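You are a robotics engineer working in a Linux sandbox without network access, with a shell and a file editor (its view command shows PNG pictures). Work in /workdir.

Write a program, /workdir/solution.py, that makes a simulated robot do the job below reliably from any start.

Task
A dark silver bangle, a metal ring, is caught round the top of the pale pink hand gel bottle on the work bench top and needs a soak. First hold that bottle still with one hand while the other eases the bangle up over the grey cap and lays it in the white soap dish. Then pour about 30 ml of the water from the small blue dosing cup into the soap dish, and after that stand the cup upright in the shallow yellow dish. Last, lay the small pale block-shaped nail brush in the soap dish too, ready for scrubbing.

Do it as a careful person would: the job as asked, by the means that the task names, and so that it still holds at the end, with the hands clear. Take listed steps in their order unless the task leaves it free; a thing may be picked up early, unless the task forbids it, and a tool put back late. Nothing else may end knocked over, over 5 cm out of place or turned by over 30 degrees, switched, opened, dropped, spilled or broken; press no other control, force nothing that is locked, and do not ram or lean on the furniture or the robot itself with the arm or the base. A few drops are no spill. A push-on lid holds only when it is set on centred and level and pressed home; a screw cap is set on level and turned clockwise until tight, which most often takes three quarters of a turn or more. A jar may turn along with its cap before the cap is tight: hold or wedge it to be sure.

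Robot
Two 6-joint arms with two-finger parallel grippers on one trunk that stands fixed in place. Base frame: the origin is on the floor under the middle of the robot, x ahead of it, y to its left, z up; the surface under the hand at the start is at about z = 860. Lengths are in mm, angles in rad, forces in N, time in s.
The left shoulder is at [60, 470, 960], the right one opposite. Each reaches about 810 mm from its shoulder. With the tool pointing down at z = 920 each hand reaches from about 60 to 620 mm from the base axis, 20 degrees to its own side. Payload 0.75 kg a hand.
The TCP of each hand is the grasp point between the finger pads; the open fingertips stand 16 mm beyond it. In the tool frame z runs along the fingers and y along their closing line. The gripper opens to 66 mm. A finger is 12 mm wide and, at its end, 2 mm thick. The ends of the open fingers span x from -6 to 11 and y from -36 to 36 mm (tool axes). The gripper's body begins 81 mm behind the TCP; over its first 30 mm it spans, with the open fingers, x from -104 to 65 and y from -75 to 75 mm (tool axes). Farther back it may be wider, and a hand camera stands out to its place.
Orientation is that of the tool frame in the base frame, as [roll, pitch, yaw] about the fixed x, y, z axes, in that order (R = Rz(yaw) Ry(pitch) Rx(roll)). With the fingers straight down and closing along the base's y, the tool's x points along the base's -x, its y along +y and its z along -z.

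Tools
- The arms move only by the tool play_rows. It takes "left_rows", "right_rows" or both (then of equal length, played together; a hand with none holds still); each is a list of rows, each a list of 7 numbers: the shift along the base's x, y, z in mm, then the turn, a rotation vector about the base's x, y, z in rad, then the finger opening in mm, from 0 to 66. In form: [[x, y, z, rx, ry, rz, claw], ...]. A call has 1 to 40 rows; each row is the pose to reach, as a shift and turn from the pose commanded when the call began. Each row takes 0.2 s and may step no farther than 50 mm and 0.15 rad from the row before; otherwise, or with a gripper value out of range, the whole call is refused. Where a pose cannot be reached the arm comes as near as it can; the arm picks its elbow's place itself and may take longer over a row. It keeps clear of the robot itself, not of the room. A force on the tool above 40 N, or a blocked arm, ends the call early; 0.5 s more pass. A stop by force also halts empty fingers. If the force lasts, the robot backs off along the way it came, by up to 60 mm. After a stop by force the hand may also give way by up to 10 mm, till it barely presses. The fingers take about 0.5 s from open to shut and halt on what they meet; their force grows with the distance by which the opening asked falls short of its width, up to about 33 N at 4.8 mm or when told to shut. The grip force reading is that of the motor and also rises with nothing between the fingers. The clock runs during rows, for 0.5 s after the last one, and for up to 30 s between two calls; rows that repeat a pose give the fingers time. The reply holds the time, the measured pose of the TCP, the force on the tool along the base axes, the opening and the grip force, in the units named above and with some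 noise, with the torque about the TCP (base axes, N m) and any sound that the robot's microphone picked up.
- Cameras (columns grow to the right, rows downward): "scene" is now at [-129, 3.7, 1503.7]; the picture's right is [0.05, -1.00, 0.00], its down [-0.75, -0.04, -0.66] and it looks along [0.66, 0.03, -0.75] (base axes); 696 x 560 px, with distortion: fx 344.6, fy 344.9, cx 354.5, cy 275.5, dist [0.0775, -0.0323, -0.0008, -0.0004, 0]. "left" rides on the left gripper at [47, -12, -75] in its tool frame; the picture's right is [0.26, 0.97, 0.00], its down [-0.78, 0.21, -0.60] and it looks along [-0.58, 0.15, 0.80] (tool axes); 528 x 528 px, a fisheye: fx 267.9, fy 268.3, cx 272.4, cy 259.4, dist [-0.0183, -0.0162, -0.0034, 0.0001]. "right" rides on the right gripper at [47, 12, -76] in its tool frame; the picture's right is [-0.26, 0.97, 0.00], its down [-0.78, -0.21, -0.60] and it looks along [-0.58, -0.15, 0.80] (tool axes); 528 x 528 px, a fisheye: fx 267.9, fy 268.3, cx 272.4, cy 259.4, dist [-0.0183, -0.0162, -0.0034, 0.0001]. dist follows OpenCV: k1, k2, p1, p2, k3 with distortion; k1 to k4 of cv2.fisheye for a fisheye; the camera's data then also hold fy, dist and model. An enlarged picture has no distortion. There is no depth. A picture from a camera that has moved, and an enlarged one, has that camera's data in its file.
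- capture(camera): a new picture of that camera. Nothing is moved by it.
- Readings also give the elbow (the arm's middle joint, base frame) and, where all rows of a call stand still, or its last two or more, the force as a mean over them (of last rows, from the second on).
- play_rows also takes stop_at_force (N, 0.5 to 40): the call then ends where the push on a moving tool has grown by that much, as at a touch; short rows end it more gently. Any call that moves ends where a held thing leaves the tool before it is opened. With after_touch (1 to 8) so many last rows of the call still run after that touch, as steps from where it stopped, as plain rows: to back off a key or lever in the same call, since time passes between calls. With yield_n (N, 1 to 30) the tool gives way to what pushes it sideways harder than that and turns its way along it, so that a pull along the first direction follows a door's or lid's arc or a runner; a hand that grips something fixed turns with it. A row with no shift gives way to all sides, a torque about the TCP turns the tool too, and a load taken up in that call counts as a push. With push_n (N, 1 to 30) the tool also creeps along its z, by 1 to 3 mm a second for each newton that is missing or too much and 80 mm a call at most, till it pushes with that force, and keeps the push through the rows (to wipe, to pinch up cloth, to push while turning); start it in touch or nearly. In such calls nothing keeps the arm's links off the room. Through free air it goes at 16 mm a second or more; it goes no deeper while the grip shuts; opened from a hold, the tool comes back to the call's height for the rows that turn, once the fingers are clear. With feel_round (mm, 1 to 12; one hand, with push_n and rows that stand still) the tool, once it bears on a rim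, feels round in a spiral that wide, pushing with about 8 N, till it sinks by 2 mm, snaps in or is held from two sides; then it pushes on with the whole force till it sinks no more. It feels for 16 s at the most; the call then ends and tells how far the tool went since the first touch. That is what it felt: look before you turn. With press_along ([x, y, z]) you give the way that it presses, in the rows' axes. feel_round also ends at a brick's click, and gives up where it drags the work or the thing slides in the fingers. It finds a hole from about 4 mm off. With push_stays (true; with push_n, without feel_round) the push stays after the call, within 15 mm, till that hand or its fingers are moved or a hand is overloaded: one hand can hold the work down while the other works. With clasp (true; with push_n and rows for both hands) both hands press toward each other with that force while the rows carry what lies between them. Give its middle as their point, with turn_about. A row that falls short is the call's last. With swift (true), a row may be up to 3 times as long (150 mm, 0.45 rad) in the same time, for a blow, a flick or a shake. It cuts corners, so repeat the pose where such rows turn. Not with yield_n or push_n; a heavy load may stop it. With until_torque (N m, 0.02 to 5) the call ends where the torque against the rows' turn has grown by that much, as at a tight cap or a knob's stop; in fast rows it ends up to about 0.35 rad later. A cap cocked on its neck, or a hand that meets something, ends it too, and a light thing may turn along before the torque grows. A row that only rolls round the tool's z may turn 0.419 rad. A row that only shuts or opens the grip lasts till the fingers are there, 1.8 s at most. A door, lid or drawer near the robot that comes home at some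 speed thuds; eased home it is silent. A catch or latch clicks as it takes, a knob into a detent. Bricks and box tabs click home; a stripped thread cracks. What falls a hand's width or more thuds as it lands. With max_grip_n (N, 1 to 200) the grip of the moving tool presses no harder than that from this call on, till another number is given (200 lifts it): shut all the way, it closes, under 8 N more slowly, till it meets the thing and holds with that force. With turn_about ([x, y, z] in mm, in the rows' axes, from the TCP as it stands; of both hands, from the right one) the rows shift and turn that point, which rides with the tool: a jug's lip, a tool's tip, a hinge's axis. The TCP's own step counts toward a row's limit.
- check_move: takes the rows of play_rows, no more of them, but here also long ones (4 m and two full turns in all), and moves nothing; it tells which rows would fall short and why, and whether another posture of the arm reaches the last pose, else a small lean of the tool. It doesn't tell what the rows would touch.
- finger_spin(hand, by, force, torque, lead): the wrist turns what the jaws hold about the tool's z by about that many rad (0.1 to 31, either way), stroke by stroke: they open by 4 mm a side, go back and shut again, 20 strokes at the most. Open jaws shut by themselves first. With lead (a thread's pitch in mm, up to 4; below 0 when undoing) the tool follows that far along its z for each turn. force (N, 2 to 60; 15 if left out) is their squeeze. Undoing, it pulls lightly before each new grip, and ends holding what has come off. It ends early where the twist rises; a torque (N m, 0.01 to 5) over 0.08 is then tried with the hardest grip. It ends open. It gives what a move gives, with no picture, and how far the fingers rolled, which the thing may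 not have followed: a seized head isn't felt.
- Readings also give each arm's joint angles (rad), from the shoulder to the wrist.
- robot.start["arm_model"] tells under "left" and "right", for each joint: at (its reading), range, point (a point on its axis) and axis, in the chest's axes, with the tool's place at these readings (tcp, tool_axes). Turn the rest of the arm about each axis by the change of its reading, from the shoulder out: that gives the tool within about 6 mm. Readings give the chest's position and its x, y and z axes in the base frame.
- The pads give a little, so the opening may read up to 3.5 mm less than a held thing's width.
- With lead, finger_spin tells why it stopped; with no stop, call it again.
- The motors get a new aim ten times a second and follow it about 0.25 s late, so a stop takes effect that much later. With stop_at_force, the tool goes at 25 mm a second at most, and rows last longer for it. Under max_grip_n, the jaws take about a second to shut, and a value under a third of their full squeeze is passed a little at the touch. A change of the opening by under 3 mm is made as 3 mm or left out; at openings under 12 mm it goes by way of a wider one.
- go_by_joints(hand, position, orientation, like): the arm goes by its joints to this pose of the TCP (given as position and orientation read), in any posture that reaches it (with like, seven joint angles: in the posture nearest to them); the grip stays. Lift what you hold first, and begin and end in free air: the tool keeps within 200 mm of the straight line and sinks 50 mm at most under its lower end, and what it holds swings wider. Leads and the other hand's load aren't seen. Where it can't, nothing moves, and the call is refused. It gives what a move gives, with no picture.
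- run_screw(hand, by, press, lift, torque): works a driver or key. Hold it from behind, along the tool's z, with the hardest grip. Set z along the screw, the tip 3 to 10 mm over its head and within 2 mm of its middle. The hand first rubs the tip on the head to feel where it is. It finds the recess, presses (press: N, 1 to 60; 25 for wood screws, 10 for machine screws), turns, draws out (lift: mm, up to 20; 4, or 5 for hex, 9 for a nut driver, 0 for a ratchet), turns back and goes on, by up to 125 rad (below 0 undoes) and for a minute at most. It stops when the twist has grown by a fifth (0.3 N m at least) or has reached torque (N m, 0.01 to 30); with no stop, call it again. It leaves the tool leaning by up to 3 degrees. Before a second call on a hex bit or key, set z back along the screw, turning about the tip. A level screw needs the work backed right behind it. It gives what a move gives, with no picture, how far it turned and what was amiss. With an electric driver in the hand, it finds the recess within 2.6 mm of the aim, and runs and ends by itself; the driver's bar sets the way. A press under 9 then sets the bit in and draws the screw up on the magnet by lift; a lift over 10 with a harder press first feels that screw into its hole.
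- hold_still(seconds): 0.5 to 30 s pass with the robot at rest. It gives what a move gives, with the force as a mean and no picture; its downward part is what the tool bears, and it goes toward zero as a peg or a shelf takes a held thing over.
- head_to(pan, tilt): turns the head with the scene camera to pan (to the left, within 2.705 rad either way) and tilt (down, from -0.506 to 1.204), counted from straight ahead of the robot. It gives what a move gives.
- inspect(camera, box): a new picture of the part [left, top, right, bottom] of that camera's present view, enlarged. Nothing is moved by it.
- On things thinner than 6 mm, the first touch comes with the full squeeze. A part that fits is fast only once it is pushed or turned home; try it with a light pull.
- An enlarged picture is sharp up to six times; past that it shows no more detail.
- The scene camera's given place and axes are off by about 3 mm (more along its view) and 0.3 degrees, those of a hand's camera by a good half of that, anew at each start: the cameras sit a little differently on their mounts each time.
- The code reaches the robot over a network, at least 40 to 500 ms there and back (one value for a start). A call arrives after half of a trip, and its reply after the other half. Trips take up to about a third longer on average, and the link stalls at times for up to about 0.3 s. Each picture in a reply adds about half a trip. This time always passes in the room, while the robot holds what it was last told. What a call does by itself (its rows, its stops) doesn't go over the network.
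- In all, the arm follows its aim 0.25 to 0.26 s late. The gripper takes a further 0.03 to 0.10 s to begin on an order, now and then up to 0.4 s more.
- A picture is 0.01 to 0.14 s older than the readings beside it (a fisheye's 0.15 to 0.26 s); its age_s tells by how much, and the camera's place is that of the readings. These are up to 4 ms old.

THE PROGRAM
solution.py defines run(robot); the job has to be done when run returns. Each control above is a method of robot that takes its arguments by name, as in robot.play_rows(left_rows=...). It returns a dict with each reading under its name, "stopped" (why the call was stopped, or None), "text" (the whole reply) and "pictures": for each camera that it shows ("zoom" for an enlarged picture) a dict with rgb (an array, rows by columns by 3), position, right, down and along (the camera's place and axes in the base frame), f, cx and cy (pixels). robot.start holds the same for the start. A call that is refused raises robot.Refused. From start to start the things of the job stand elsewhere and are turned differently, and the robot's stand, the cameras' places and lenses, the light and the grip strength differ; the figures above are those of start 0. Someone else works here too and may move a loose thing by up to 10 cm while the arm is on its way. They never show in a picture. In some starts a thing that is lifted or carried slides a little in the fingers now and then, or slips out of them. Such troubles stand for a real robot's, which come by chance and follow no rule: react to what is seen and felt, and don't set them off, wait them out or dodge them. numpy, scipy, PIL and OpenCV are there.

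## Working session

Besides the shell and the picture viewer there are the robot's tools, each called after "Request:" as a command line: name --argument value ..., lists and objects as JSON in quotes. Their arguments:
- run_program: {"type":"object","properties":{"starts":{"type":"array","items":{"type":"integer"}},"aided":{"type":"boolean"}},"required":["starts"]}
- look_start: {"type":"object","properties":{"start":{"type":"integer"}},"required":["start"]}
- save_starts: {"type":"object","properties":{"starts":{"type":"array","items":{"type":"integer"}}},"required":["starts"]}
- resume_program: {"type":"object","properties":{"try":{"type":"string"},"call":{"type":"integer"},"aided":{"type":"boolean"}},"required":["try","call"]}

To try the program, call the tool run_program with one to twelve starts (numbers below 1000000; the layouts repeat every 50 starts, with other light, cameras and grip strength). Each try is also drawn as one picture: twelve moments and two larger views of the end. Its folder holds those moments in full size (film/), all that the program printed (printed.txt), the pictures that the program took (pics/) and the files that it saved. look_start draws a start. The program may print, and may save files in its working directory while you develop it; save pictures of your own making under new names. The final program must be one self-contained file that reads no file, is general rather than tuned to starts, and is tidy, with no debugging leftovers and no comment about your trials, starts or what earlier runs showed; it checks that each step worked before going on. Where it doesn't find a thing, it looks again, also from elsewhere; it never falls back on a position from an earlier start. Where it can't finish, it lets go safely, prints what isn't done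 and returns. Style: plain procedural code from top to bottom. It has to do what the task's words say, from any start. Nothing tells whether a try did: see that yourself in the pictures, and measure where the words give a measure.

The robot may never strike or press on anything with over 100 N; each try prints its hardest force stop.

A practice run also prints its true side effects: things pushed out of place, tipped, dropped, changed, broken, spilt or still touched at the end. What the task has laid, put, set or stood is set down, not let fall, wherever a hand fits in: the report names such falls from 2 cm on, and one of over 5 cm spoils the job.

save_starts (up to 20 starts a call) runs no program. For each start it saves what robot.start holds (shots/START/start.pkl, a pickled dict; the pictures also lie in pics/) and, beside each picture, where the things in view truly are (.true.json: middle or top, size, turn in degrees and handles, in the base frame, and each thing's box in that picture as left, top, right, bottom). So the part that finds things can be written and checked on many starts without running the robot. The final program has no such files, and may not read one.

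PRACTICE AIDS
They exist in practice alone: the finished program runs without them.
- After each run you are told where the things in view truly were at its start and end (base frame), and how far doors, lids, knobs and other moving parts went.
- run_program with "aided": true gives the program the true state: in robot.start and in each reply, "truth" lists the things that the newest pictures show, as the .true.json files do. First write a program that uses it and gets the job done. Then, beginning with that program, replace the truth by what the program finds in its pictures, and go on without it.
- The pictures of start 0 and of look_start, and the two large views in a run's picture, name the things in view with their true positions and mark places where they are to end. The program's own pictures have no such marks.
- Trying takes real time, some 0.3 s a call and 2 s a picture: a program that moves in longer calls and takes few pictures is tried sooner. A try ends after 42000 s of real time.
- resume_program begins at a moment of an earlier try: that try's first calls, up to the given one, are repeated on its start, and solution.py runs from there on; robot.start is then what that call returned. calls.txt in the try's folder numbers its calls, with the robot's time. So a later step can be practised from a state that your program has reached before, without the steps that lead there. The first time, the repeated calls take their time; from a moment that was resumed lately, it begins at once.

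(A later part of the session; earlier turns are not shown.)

Request:
run_program --starts '[1,2,11,13]' --aided true

```text
start 1: the program ran to its end; ended at 55 s after 44 calls; force stops 0; side effects: none; picture: runs/007_start1/film.png
truly, at the start (base frame, mm): hand gel bottle middle [490.0, -150.0, 926.0], turned 90.0 degrees; silver bangle middle [490.0, -150.0, 955.0], turned 90.0 degrees; soap dish top [490.0, 20.0, 865.0], turned 90.0 degrees; dosing cup middle [465.0, 212.0, 888.0], turned -172.0 degrees; soap dish middle [490.0, 20.0, 883.0], turned 90.0 degrees; coin dish top [366.0, 61.0, 863.0], turned 174.0 degrees; nail brush middle [348.0, -123.0, 866.0], turned 25.0 degrees; coin dish middle [366.0, 61.0, 870.0], turned 174.0 degrees; hand gel bottle cap middle [490.0, -150.0, 988.0], turned 90.0 degrees; rechargeable battery middle [600.0, -170.0, 885.0], turned 90.0 degrees; measuring jug middle [650.0, 100.0, 932.0], turned -170.0 degrees; folded glasses middle [610.0, 290.0, 881.0], turned -98.0 degrees; rechargeable battery middle [620.0, -120.0, 885.0], turned 90.0 degrees
truly, at the end (base frame, mm): hand gel bottle middle [490.0, -150.0, 926.0], turned 90.0 degrees; silver bangle middle [490.0, -150.0, 955.0], turned 90.0 degrees; soap dish top [490.0, 20.0, 865.0], turned 90.0 degrees; dosing cup middle [465.0, 212.0, 888.0], turned -172.0 degrees; soap dish middle [490.0, 20.0, 883.0], turned 90.0 degrees; coin dish top [366.0, 61.0, 863.0], turned 174.0 degrees; nail brush middle [348.0, -123.0, 866.0], turned 25.0 degrees; hand gel bottle cap middle [490.0, -150.0, 988.0], turned 90.0 degrees; rechargeable battery middle [600.0, -170.0, 885.0], turned 90.0 degrees; rechargeable battery middle [600.0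, -270.0, 885.0], turned 90.0 degrees; rechargeable battery middle [620.0, -220.0, 885.0], turned 90.0 degrees; coin dish middle [366.0, 61.0, 870.0], turned 174.0 degrees; rechargeable battery middle [620.0, -120.0, 885.0], turned 90.0 degrees; measuring jug middle [650.0, 100.0, 932.0], turned -170.0 degrees; rechargeable battery middle [620.0, -320.0, 885.0], turned 90.0 degrees; comb middle [710.0, -100.0, 862.0], turned -92.0 degrees
truly, parts that move: alarm test button slides from 0 (shut) to 3 (open) mm: -0 at the start, -0 to -0 on the way, -0 at the end; alarm battery cover turns from 0 (shut) to 165 (open) degrees: 165 at the start, 165 to 165 on the way, 165 at the end; tester probe arm turns from 0 (shut) to 105 (open) degrees: 100 at the start, 100 to 100 on the way, 100 at the end
bpre right lag [-1.1 -5.2  5.7] err [-1.1 -5.2  5.7] [0.4 0.4 1.1] [0.248, 0.297, 0.0, 1.986, 1.536, 0.883, -2.135] [3.0, -0.2, 5.5]
    right lag [-1.4 -5.   5.2] err [-0.2  0.2 -0.5] [0.2 0.2 0.2] [0.267, 0.309, 0.0, 1.991, 1.571, 0.855, -2.161] [2.8, -0.8, 5.4]
    right lag [-1.1 -3.9  3. ] err [ 0.3  1.1 -2.2] [-0.2  0.1 -0.2] [0.271, 0.309, 0.0, 1.993, 1.576, 0.841, -2.164] [1.1, -1.6, 3.7]
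    right lag [-1.  -2.8  0.5] err [ 0.1  1.1 -2.5] [-0.2  0.2 -0.2] [0.272, 0.309, 0.0, 1.995, 1.576, 0.841, -2.164] [3.2, 3.2, 2.4]
rpre left lag [-4.7  4.2 -4.9] err [-4.7  4.2 -4.9] [0.9 0.  0.7] [1.038, 0.679, 0.0, 1.157, -0.581, 0.375, 2.239] [-9.3, 17.3, 1.8]
    left lag [-3.3  2.9 -4.9] err [ 1.3 -1.3  0. ] [ 0.1 -0.2 -0.1] [1.028, 0.698, 0.0, 1.114, -0.518, 0.37, 2.168] [-10.9, 18.6, 0.3]
    left lag [-1.5  1.1 -4.7] err [ 1.8 -1.7  0.1] [-0.1 -0.1 -0. ] [1.028, 0.702, 0.0, 1.11, -0.52, 0.37, 2.173] [0.2, -1.4, 4.4]
    left lag [ -0.4   1.4 -11. ] err [ 1.   0.3 -6.3] [0.3 0.2 0.1] [1.028, 0.702, 0.0, 1.127, -0.532, 0.363, 2.189] [6.7, -11.8, 0.9]
lay left lag [-2.1 -1.6 -8. ] err [-2.1 -1.6 -8. ] [ 0.6 -0.2  0.1] [0.817, 0.468, 0.0, 1.412, -0.019, 0.693, 1.59] [8.5, -10.0, 0.3]
    left lag [ -3.7   1.7 -18.2] err [ -1.7   3.3 -10.2] [1.1 0.8 0.2] [0.808, 0.468, 0.0, 1.412, -0.005, 0.71, 1.574] [-1.9, 0.1, -7.3]
cpre left lag [-2.4  1.6  7.3] err [-2.4  1.6  7.3] [-0.7  0.1 -1.5] [0.372, 0.033, 0.0, 2.201, 1.255, 0.408, -1.587] [1.4, -0.3, 4.6]
    left lag [-2.1  3.1  6.1] err [ 0.2  1.6 -1.3] [-0.2  0.6  0.5] [0.384, 0.054, 0.0, 2.203, 1.276, 0.37, -1.581] [-0.7, 1.7, 6.0]
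    left lag [-1.5  3.2  4.6] err [ 0.6  0.1 -1.5] [-0.1  0.1  0.3] [0.389, 0.056, 0.0, 2.203, 1.292, 0.36, -1.602] [1.2, 1.8, 2.7]
pour left lag [-3.   3.8 -3.1] err [-3.   3.8 -3.1] [-0.2  0.8 -0.6] [0.901, 0.461, 0.0, 1.45, -0.693, 0.463, 0.888] [-9.5, 13.5, -0.4]
pour left lag [-3.   2.1 -2.5] err [-3.   2.1 -2.5] [ 0.1  1.5 -0.8] [0.899, 0.468, 0.0, 1.431, -0.649, 0.482, -0.054] [-8.2, 10.8, -0.9]
pour left lag [-2.3  3.4 -2.1] err [-2.3  3.4 -2.1] [ 0.7  2.  -0.2] [0.899, 0.471, 0.0, 1.419, -0.634, 0.504, -0.766] [-11.2, 14.3, -1.6]

start 2: the program ran to its end; ended at 45 s after 44 calls; force stops 0; side effects: none; picture: runs/007_start2/film.png
truly, at the start (base frame, mm): hand gel bottle middle [440.0, -200.0, 926.0], turned 90.0 degrees; silver bangle middle [440.0, -200.0, 955.0], turned 90.0 degrees; soap dish top [444.0, 87.0, 865.0], turned 88.0 degrees; dosing cup middle [329.0, 177.0, 888.0], turned -158.0 degrees; soap dish middle [444.0, 87.0, 883.0], turned 88.0 degrees; coin dish top [291.0, 14.0, 863.0], turned 135.0 degrees; nail brush middle [326.0, -247.0, 866.0], turned -92.0 degrees; hand gel bottle cap middle [440.0, -200.0, 988.0], turned 90.0 degrees; coin dish middle [291.0, 14.0, 870.0], turned 135.0 degrees; rechargeable battery middle [550.0, -220.0, 885.0], turned 90.0 degrees; rechargeable battery middle [570.0, -170.0, 885.0], turned 90.0 degrees; rechargeable battery middle [570.0, -270.0, 885.0], turned 90.0 degrees; rechargeable battery middle [550.0, -320.0, 885.0], turned 90.0 degrees; measuring jug middle [600.0, 50.0, 932.0], turned -170.0 degrees; folded glasses middle [560.0, 240.0, 881.0], turned -98.0 degrees; rechargeable battery middle [570.0, -370.0, 885.0], turned 90.0 degrees
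truly, at the end (base frame, mm): hand gel bottle middle [440.0, -200.0, 926.0], turned 90.0 degrees; silver bangle middle [440.0, -200.0, 955.0], turned 90.0 degrees; soap dish top [444.0, 87.0, 865.0], turned 88.0 degrees; dosing cup middle [329.0, 177.0, 888.0], turned -158.0 degrees; soap dish middle [444.0, 87.0, 883.0], turned 88.0 degrees; coin dish top [291.0, 14.0, 863.0], turned 135.0 degrees; nail brush middle [326.0, -247.0, 866.0], turned -92.0 degrees; hand gel bottle cap middle [440.0, -200.0, 988.0], turned 90.0 degrees; rechargeable battery middle [550.0, -220.0, 885.0], turned 90.0 degrees; rechargeable battery middle [550.0, -320.0, 885.0], turned 90.0 degrees; rechargeable battery middle [570.0, -270.0, 885.0], turned 90.0 degrees; rechargeable battery middle [570.0, -170.0, 885.0], turned 90.0 degrees; measuring jug middle [600.0, 50.0, 932.0], turned -170.0 degrees; rechargeable battery middle [570.0, -370.0, 885.0], turned 90.0 degrees; coin dish middle [291.0, 14.0, 870.0], turned 135.0 degrees; folded glasses middle [560.0, 240.0, 881.0], turned -98.0 degrees
truly, parts that move: alarm test button slides from 0 (shut) to 3 (open) mm: -0 at the start, -0 to -0 on the way, -0 at the end; alarm battery cover turns from 0 (shut) to 165 (open) degrees: 165 at the start, 165 to 165 on the way, 165 at the end; tester probe arm turns from 0 (shut) to 105 (open) degrees: 100 at the start, 100 to 100 on the way, 100 at the end
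bpre right lag [-0.8 -3.8  5.4] err [-0.8 -3.8  5.4] [ 0.6 -0.   1. ] [0.136, 0.15, 0.0, 2.22, 1.534, 0.963, -2.257] [2.1, -1.7, 4.8]
    right lag [-0.5 -3.7  4.8] err [ 0.4  0.1 -0.6] [0.1 0.3 0.1] [0.155, 0.159, 0.0, 2.225, 1.559, 0.932, -2.267] [0.6, -2.5, 6.1]
    right lag [-0.8 -2.3  2.3] err [-0.3  1.4 -2.5] [-0.2  0.4 -0.3] [0.161, 0.161, 0.0, 2.231, 1.569, 0.922, -2.272] [4.4, -0.9, 2.2]
    right lag [-1.4 -1.  -0.4] err [-0.6  1.3 -2.7] [-0.2  0.1 -0.1] [0.161, 0.161, 0.0, 2.232, 1.571, 0.922, -2.279] [1.9, 3.2, 0.8]
rpre left lag [-2.6  4.5 -3.8] err [-2.6  4.5 -3.8] [ 1.  -0.2  0.6] [1.124, 0.745, 0.0, 1.035, -0.504, 0.419, 2.149] [-9.1, 21.0, 1.1]
    left lag [-2.7  4.1 -4.2] err [-0.1 -0.4 -0.4] [-0.1 -0.   0.2] [1.119, 0.759, 0.0, 1.004, -0.469, 0.415, 2.121] [-9.9, 21.2, -0.3]
    left lag [-2.5  3.3 -4.9] err [ 0.2 -0.8 -0.8] [-0.2 -0.   0.2] [1.119, 0.761, 0.0, 1.002, -0.468, 0.414, 2.121] [-5.4, 12.5, 1.5]
    left lag [-1.5  2.5 -5.9] err [ 1.  -0.8 -1. ] [-0.2  0.2 -0.1] [1.115, 0.763, 0.0, 1.0, -0.442, 0.41, 2.094] [-3.6, 4.5, 1.5]
lay left lag [-2.4  0.3 -7.9] err [-2.4  0.3 -7.9] [0.8 0.  0.5] [0.794, 0.218, 0.0, 1.799, -0.033, 0.559, 1.607] [10.9, -11.8, -3.5]
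    left lag [ -5.3   3.9 -14.3] err [-2.9  3.7 -6.4] [ 0.7  0.5 -0.3] [0.782, 0.209, 0.0, 1.803, 0.003, 0.571, 1.56] [-0.1, -1.3, -8.3]
cpre left lag [ 0.   1.8 10.9] err [ 0.   1.8 10.9] [-0.8  0.1 -1.3] [0.557, -0.213, 0.0, 2.466, 1.29, 0.457, -1.676] [3.9, 1.4, 5.7]
    left lag [ 0.6  2.  10.8] err [ 0.6  0.1 -0.2] [-0.1  0.5 -0.1] [0.578, -0.183, 0.0, 2.478, 1.354, 0.414, -1.721] [3.1, 0.7, 5.2]
    left lag [0.7 1.6 8.4] err [ 0.  -0.4 -2.4] [0.1 0.3 0.5] [0.588, -0.182, 0.0, 2.485, 1.379, 0.394, -1.737] [5.5, -0.9, 3.7]
pour left lag [-4.6  6.9  4.5] err [-4.6  6.9  4.5] [-0.3  0.7 -1.2] [0.888, 0.197, 0.0, 1.836, -0.892, 0.379, 1.108] [-7.0, 11.8, -1.6]
pour left lag [-2.8  5.1  2.7] err [-2.8  5.1  2.7] [ 0.3  1.5 -0.8] [0.888, 0.209, 0.0, 1.813, -0.843, 0.4, 0.166] [-8.0, 13.4, -2.0]
pour left lag [-2.9  5.1  1.8] err [-2.9  5.1  1.8] [ 0.5  2.2 -0.1] [0.892, 0.215, 0.0, 1.803, -0.815, 0.417, -0.552] [-6.8, 11.4, -2.1]

start 11: the program ran to its end; ended at 46 s after 44 calls; force stops 0; side effects: none; picture: runs/007_start11/film.png
truly, at the start (base frame, mm): hand gel bottle middle [390.0, -150.0, 926.0], turned 90.0 degrees; silver bangle middle [390.0, -150.0, 955.0], turned 90.0 degrees; soap dish top [368.0, -18.0, 865.0], turned -158.0 degrees; dosing cup middle [337.0, 224.0, 888.0], turned -3.0 degrees; soap dish middle [368.0, -18.0, 883.0], turned -158.0 degrees; coin dish top [275.0, 132.0, 863.0], turned -5.0 degrees; nail brush middle [258.0, -46.0, 866.0], turned 58.0 degrees; hand gel bottle cap middle [390.0, -150.0, 988.0], turned 90.0 degrees; coin dish middle [275.0, 132.0, 870.0], turned -5.0 degrees; rechargeable battery middle [500.0, -170.0, 885.0], turned 90.0 degrees; measuring jug middle [550.0, 100.0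, 932.0], turned -170.0 degrees; rechargeable battery middle [520.0, -120.0, 885.0], turned 90.0 degrees; rechargeable battery middle [520.0, -220.0, 885.0], turned 90.0 degrees; rechargeable battery middle [500.0, -270.0, 885.0], turned 90.0 degrees; folded glasses middle [510.0, 290.0, 881.0], turned -98.0 degrees; rechargeable battery middle [520.0, -320.0, 885.0], turned 90.0 degrees
truly, at the end (base frame, mm): hand gel bottle middle [390.0, -150.0, 926.0], turned 90.0 degrees; silver bangle middle [390.0, -150.0, 955.0], turned 90.0 degrees; soap dish top [368.0, -18.0, 865.0], turned -158.0 degrees; dosing cup middle [337.0, 224.0, 888.0], turned -3.0 degrees; soap dish middle [368.0, -18.0, 883.0], turned -158.0 degrees; coin dish top [275.0, 132.0, 863.0], turned -5.0 degrees; nail brush middle [258.0, -46.0, 866.0], turned 58.0 degrees; hand gel bottle cap middle [390.0, -150.0, 988.0], turned 90.0 degrees; rechargeable battery middle [500.0, -170.0, 885.0], turned 90.0 degrees; rechargeable battery middle [500.0, -270.0, 885.0], turned 90.0 degrees; rechargeable battery middle [520.0, -220.0, 885.0], turned 90.0 degrees; rechargeable battery middle [520.0, -120.0, 885.0], turned 90.0 degrees; rechargeable battery middle [520.0, -320.0, 885.0], turned 90.0 degrees; coin dish middle [275.0, 132.0, 870.0], turned -5.0 degrees; measuring jug middle [550.0, 100.0, 932.0], turned -170.0 degrees; comb middle [610.0, -100.0, 862.0], turned -92.0 degrees
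truly, parts that move: alarm test button slides from 0 (shut) to 3 (open) mm: -0 at the start, -0 to -0 on the way, -0 at the end; alarm battery cover turns from 0 (shut) to 165 (open) degrees: 165 at the start, 165 to 165 on the way, 165 at the end; tester probe arm turns from 0 (shut) to 105 (open) degrees: 100 at the start, 100 to 100 on the way, 100 at the end; dental drawer slides from 0 (shut) to 350 (open) mm: 0 at the start, 0 to 0 on the way, 0 at the end
bpre right lag [-0.4 -2.9  9.3] err [-0.4 -2.9  9.3] [0.3 0.1 0.9] [0.346, 0.044, 0.0, 2.349, 1.707, 0.815, -2.292] [2.2, 0.2, 5.3]
    right lag [ 0.  -2.4  9.2] err [ 0.5  0.5 -0.1] [0.2 0.1 0.3] [0.361, 0.072, 0.0, 2.356, 1.763, 0.803, -2.346] [3.2, -1.1, 5.9]
    right lag [-0.2 -2.1  6.4] err [-0.2  0.3 -2.8] [ 0.1  0.2 -0.2] [0.367, 0.073, 0.0, 2.365, 1.777, 0.792, -2.354] [5.9, -0.1, 2.7]
    right lag [-0.9 -2.1  2.4] err [-0.7 -0.  -4. ] [-0.3  0.4 -0.2] [0.367, 0.073, 0.0, 2.365, 1.77, 0.791, -2.349] [5.2, 0.3, -1.7]
rpre left lag [-3.9  5.2  0.1] err [-3.9  5.2  0.1] [ 0.5 -0.1  0.5] [1.162, 0.492, 0.0, 1.473, -0.846, 0.274, 2.522] [-5.7, 14.7, 3.1]
    left lag [-3.7  5.  -0.4] err [ 0.2 -0.2 -0.5] [ 0.1 -0.2 -0. ] [1.154, 0.511, 0.0, 1.447, -0.819, 0.262, 2.485] [-4.4, 13.5, 3.3]
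    left lag [-3.1  4.7 -0.9] err [ 0.6 -0.4 -0.6] [-0.  -0.3 -0. ] [1.154, 0.513, 0.0, 1.445, -0.819, 0.26, 2.487] [-5.4, 14.0, 4.0]
    left lag [-3.8  3.9 -2.5] err [-0.7 -0.8 -1.6] [-0.   0.4 -0.1] [1.154, 0.513, 0.0, 1.445, -0.785, 0.26, 2.461] [-5.1, 14.2, 0.8]
lay left lag [-1.7  1.  -2.6] err [-1.7  1.  -2.6] [ 0.3 -0.6  0.4] [1.016, 0.311, 0.0, 1.646, -0.026, 0.609, 1.597] [4.0, -8.1, 0.1]
    left lag [-3.7  4.6 -6.8] err [-2.1  3.7 -4.2] [ 0.8  0.3 -0.3] [1.007, 0.311, 0.0, 1.646, 0.005, 0.625, 1.562] [-1.4, 1.7, -2.1]
cpre left lag [-0.9  0.9 10.4] err [-0.9  0.9 10.4] [-0.6  0.1 -1.3] [0.428, -0.304, 0.0, 2.55, 1.264, 0.48, -1.669] [0.8, 1.4, 5.1]
    left lag [-1.1  2.2  9.7] err [-0.1  1.3 -0.8] [-0.2  0.2  0.3] [0.443, -0.278, 0.0, 2.573, 1.358, 0.431, -1.744] [0.9, 1.7, 6.9]
    left lag [-1.6  2.3  8.4] err [-0.5  0.  -1.3] [-0.2 -0.2 -0.1] [0.449, -0.274, 0.0, 2.574, 1.375, 0.428, -1.768] [-2.9, 2.4, 2.5]
pour left lag [-1.9  6.3  1.1] err [-1.9  6.3  1.1] [ 0.   0.4 -0.9] [1.107, 0.311, 0.0, 1.681, -0.822, 0.407, 1.028] [-4.8, 13.6, -0.2]
pour left lag [-2.2  4.7  1.6] err [-2.2  4.7  1.6] [ 0.7  1.3 -0.7] [1.107, 0.318, 0.0, 1.656, -0.759, 0.433, 0.07] [-4.9, 11.4, 0.7]
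pour left lag [-1.3  4.5  2.3] err [-1.3  4.5  2.3] [ 1.1  1.6 -0.2] [1.11, 0.321, 0.0, 1.646, -0.75, 0.45, -0.637] [-3.2, 6.6, 1.9]

start 13: the program ran to its end; ended at 50 s after 44 calls; force stops 0; side effects: none; picture: runs/007_start13/film.png
truly, at the start (base frame, mm): hand gel bottle middle [490.0, -200.0, 926.0], turned 90.0 degrees; silver bangle middle [490.0, -200.0, 955.0], turned 90.0 degrees; soap dish top [488.0, -82.0, 865.0], turned -91.0 degrees; dosing cup middle [462.0, 237.0, 888.0], turned 122.0 degrees; soap dish middle [488.0, -82.0, 883.0], turned -91.0 degrees; coin dish top [332.0, -12.0, 863.0], turned 176.0 degrees; nail brush middle [369.0, -109.0, 866.0], turned 134.0 degrees; hand gel bottle cap middle [490.0, -200.0, 988.0], turned 90.0 degrees; coin dish middle [332.0, -12.0, 870.0], turned 176.0 degrees; rechargeable battery middle [600.0, -220.0, 885.0], turned 90.0 degrees; rechargeable battery middle [620.0, -170.0, 885.0], turned 90.0 degrees; rechargeable battery middle [620.0, -270.0, 885.0], turned 90.0 degrees; rechargeable battery middle [600.0, -320.0, 885.0], turned 90.0 degrees; folded glasses middle [610.0, 240.0, 881.0], turned -98.0 degrees; measuring jug middle [650.0, 50.0, 932.0], turned -170.0 degrees; rechargeable battery middle [620.0, -370.0, 885.0], turned 90.0 degrees
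truly, at the end (base frame, mm): hand gel bottle middle [490.0, -200.0, 926.0], turned 90.0 degrees; silver bangle middle [490.0, -200.0, 955.0], turned 90.0 degrees; soap dish top [488.0, -82.0, 865.0], turned -91.0 degrees; dosing cup middle [462.0, 237.0, 888.0], turned 122.0 degrees; soap dish middle [488.0, -82.0, 883.0], turned -91.0 degrees; coin dish top [332.0, -12.0, 863.0], turned 176.0 degrees; nail brush middle [369.0, -109.0, 866.0], turned 134.0 degrees; hand gel bottle cap middle [490.0, -200.0, 988.0], turned 90.0 degrees; rechargeable battery middle [600.0, -220.0, 885.0], turned 90.0 degrees; rechargeable battery middle [600.0, -320.0, 885.0], turned 90.0 degrees; rechargeable battery middle [620.0, -270.0, 885.0], turned 90.0 degrees; rechargeable battery middle [620.0, -170.0, 885.0], turned 90.0 degrees; rechargeable battery middle [620.0, -370.0, 885.0], turned 90.0 degrees; coin dish middle [332.0, -12.0, 870.0], turned 176.0 degrees; measuring jug middle [650.0, 50.0, 932.0], turned -170.0 degrees; comb middle [710.0, -150.0, 862.0], turned -92.0 degrees
truly, parts that move: alarm test button slides from 0 (shut) to 3 (open) mm: -0 at the start, -0 to -0 on the way, -0 at the end; alarm battery cover turns from 0 (shut) to 165 (open) degrees: 165 at the start, 165 to 165 on the way, 165 at the end; tester probe arm turns from 0 (shut) to 105 (open) degrees: 100 at the start, 100 to 100 on the way, 100 at the end
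bpre right lag [-0.3 -2.   7.9] err [-0.3 -2.   7.9] [0.6 0.3 1.1] [0.12, 0.274, 0.0, 2.016, 1.466, 0.983, -2.154] [4.8, -1.2, 5.1]
    right lag [-0.5 -2.3  6.6] err [-0.1 -0.3 -1.3] [-0.1  0.   0.1] [0.133, 0.283, 0.0, 2.033, 1.494, 0.948, -2.187] [4.9, -1.5, 5.1]
    right lag [-0.6 -2.6  3.8] err [-0.1 -0.3 -2.8] [-0.1  0.1 -0.4] [0.134, 0.283, 0.0, 2.04, 1.506, 0.942, -2.196] [5.9, -0.5, 3.9]
    right lag [-1.8 -1.9  1.2] err [-1.2  0.7 -2.6] [ 0.   0.1 -0.1] [0.136, 0.283, 0.0, 2.042, 1.506, 0.946, -2.197] [-4.2, 0.2, 1.8]
rpre left lag [-3.2  4.4 -4.5] err [-3.2  4.4 -4.5] [ 0.9 -0.1  0.6] [1.066, 0.869, 0.0, 0.803, -0.407, 0.515, 2.044] [-12.3, 23.9, -0.9]
    left lag [-3.   1.8 -3.6] err [ 0.1 -2.6  0.9] [-0.3 -0.1  0. ] [1.063, 0.902, 0.0, 0.735, -0.361, 0.527, 2.0] [-14.6, 26.9, -2.6]
    left lag [ -2.7   1.  -11.2] err [ 0.3 -0.9 -7.7] [0.3 0.3 0.1] [1.061, 0.904, 0.0, 0.749, -0.363, 0.522, 2.004] [7.3, -15.0, 3.4]
    left lag [ -1.2   1.3 -20.6] err [ 1.4  0.3 -9.4] [ 0.5  0.4 -0.3] [1.056, 0.904, 0.0, 0.752, -0.344, 0.52, 1.979] [6.1, -14.4, -0.3]
lay left lag [-4.   2.4 -0.9] err [-4.   2.4 -0.9] [ 0.3 -0.7  0.3] [0.918, 0.738, 0.0, 0.92, -0.019, 0.906, 1.587] [-16.4, 20.7, -3.4]
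    left lag [-4.5  2.9 -1.1] err [-0.5  0.5 -0.2] [0.3 0.1 0.3] [0.913, 0.764, 0.0, 0.866, -0.005, 0.941, 1.578] [-17.4, 21.8, -4.4]
cpre left lag [-1.2  0.4  7.6] err [-1.2  0.4  7.6] [-0.7 -0.  -1.1] [0.323, -0.007, 0.0, 2.25, 1.271, 0.407, -1.604] [1.2, 0.4, 6.2]
    left lag [-0.5  2.4  7.1] err [ 0.7  2.  -0.6] [-0.2  0.2  0.1] [0.328, 0.01, 0.0, 2.258, 1.314, 0.377, -1.639] [1.9, 2.0, 5.6]
    left lag [-1.4  2.1  5.7] err [-0.9 -0.3 -1.4] [-0.1  0.4  0.1] [0.337, 0.01, 0.0, 2.258, 1.309, 0.37, -1.628] [-0.6, 1.5, 4.5]
pour left lag [-3.3  5.3 -2.2] err [-3.3  5.3 -2.2] [-0.1  0.6 -0.8] [0.99, 0.74, 0.0, 0.963, -0.485, 0.628, 0.642] [-12.7, 20.6, -2.4]
pour left lag [-2.4  3.3 -2.1] err [-2.4  3.3 -2.1] [ 0.4  1.6 -0.5] [0.99, 0.759, 0.0, 0.916, -0.456, 0.668, -0.284] [-13.5, 22.2, -2.2]
pour left lag [-1.3  3.4 -2.9] err [-1.3  3.4 -2.9] [0.9 1.8 0. ] [0.99, 0.77, 0.0, 0.894, -0.456, 0.693, -0.986] [-10.5, 15.6, -1.5]
```

```bash
cd /workdir && cat src/a_geom.py
```

```text
"""Take a bangle off a bottle, lay it in a soap dish, pour water on it and add a nail brush.

Lengths are in mm and angles in rad. A pose is a 4 x 4 matrix in the base frame; the pose of a
thing is that of the middle of its foot, the bangle's that of its centre.
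"""
import itertools

import cv2
import numpy as np
from scipy.spatial.transform import Rotation

BENCH = 860.0
BENCH_AREA = (150, 660, -460, 520)
UP = np.array([0.0, 0.0, 1.0])

BOTTLE_RADIUS, BOTTLE_HEIGHT, CAP_RADIUS = 29.1, 136.0, 15.3
RING_RADIUS, RING_TUBE, RING_SEAT = 29.6, 4.5, 95.5
CUP_HEIGHT, CUP_FLOOR, CUP_WALL = 54.8, 2.8, 2.0
CUP_FOOT_RADIUS, CUP_RIM_RADIUS = 21.4, 25.7
SOAP_AXES, SOAP_WALL, SOAP_HEIGHT, SOAP_FLOOR = (57.5, 45.0), 3.5, 46.5, 5.0
YELLOW_HEIGHT, YELLOW_FLOOR = 20.0, 3.0
BRUSH_HEIGHT = 13.0
TIP = np.array([2.4, 0.0, 16.0])
OPEN = 66.0


class Unfinished(Exception):
    """A step that cannot be done."""


# ---------------------------------------------------------------- geometry

def unit(v):
    v = np.asarray(v, float)
    return v / (np.linalg.norm(v, axis=-1, keepdims=True) + 1e-12)


def turned(vector):
    return Rotation.from_rotvec(vector).as_matrix()


def turn_of(matrix):
    return Rotation.from_matrix(matrix[:3, :3]).as_rotvec()


def pose_of(place, turn=np.eye(3)):
    pose = np.eye(4)
    pose[:3, :3], pose[:3, 3] = turn, place
    return pose


def shifted(pose, shift):
    return pose_of(pose[:3, 3] + shift, pose[:3, :3])


def turned_about(pivot, vector):
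    turn = turned(vector)
    return pose_of(pivot - turn @ pivot, turn)


def inverse(pose):
    return np.linalg.inv(pose)


def carried(pose, points):
    return np.asarray(points, float) @ pose[:3, :3].T + pose[:3, 3]


def heading(angle):
    return np.array([np.cos(angle), np.sin(angle), 0.0])


def bearing(vector):
    return np.arctan2(vector[1], vector[0])


def tilt_of(pose):
    return np.arccos(np.clip(pose[2, 2], -1, 1))


def gap(a, b):
    return np.linalg.norm(a[:3, 3] - b[:3, 3])


def tool_turn(azimuth, lean, roll=0.0):
    """Fingers leaning from straight down toward an azimuth; at roll 0 the camera is beneath."""
    return turned(azimuth * UP) @ turned([0, np.pi - lean, 0]) @ turned(roll * UP)


def oval(a, b, z, count=48):
    angle = np.linspace(0, 2 * np.pi, count, endpoint=False)
    return np.stack([a * np.cos(angle), b * np.sin(angle), np.full(count, float(z))], 1)


def circle(radius, z, count=48):
    return oval(radius, radius, z, count)


def rounded_box(length, width, corner, z):
    points = circle(corner, z, 32) @ turned(np.pi / 32 * UP)
    return points + np.sign(points) * [length / 2 - corner, width / 2 - corner, 0]


def cup_radius(z):
    return CUP_FOOT_RADIUS + (CUP_RIM_RADIUS - CUP_FOOT_RADIUS) * z / CUP_HEIGHT


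def finger_corners(side, width, back):
    """The corners of a finger's cross-section that far behind its tip, in the tool frame."""
    inner, outer = width / 2 + 0.099 * back, width / 2 + 2.1 + 0.435 * back
    return np.array([[x, side * y, TIP[2] - back]
                     for x in (-2.5 - 0.358 * back, 7.4 + 0.2 * back) for y in (inner, outer)])
```

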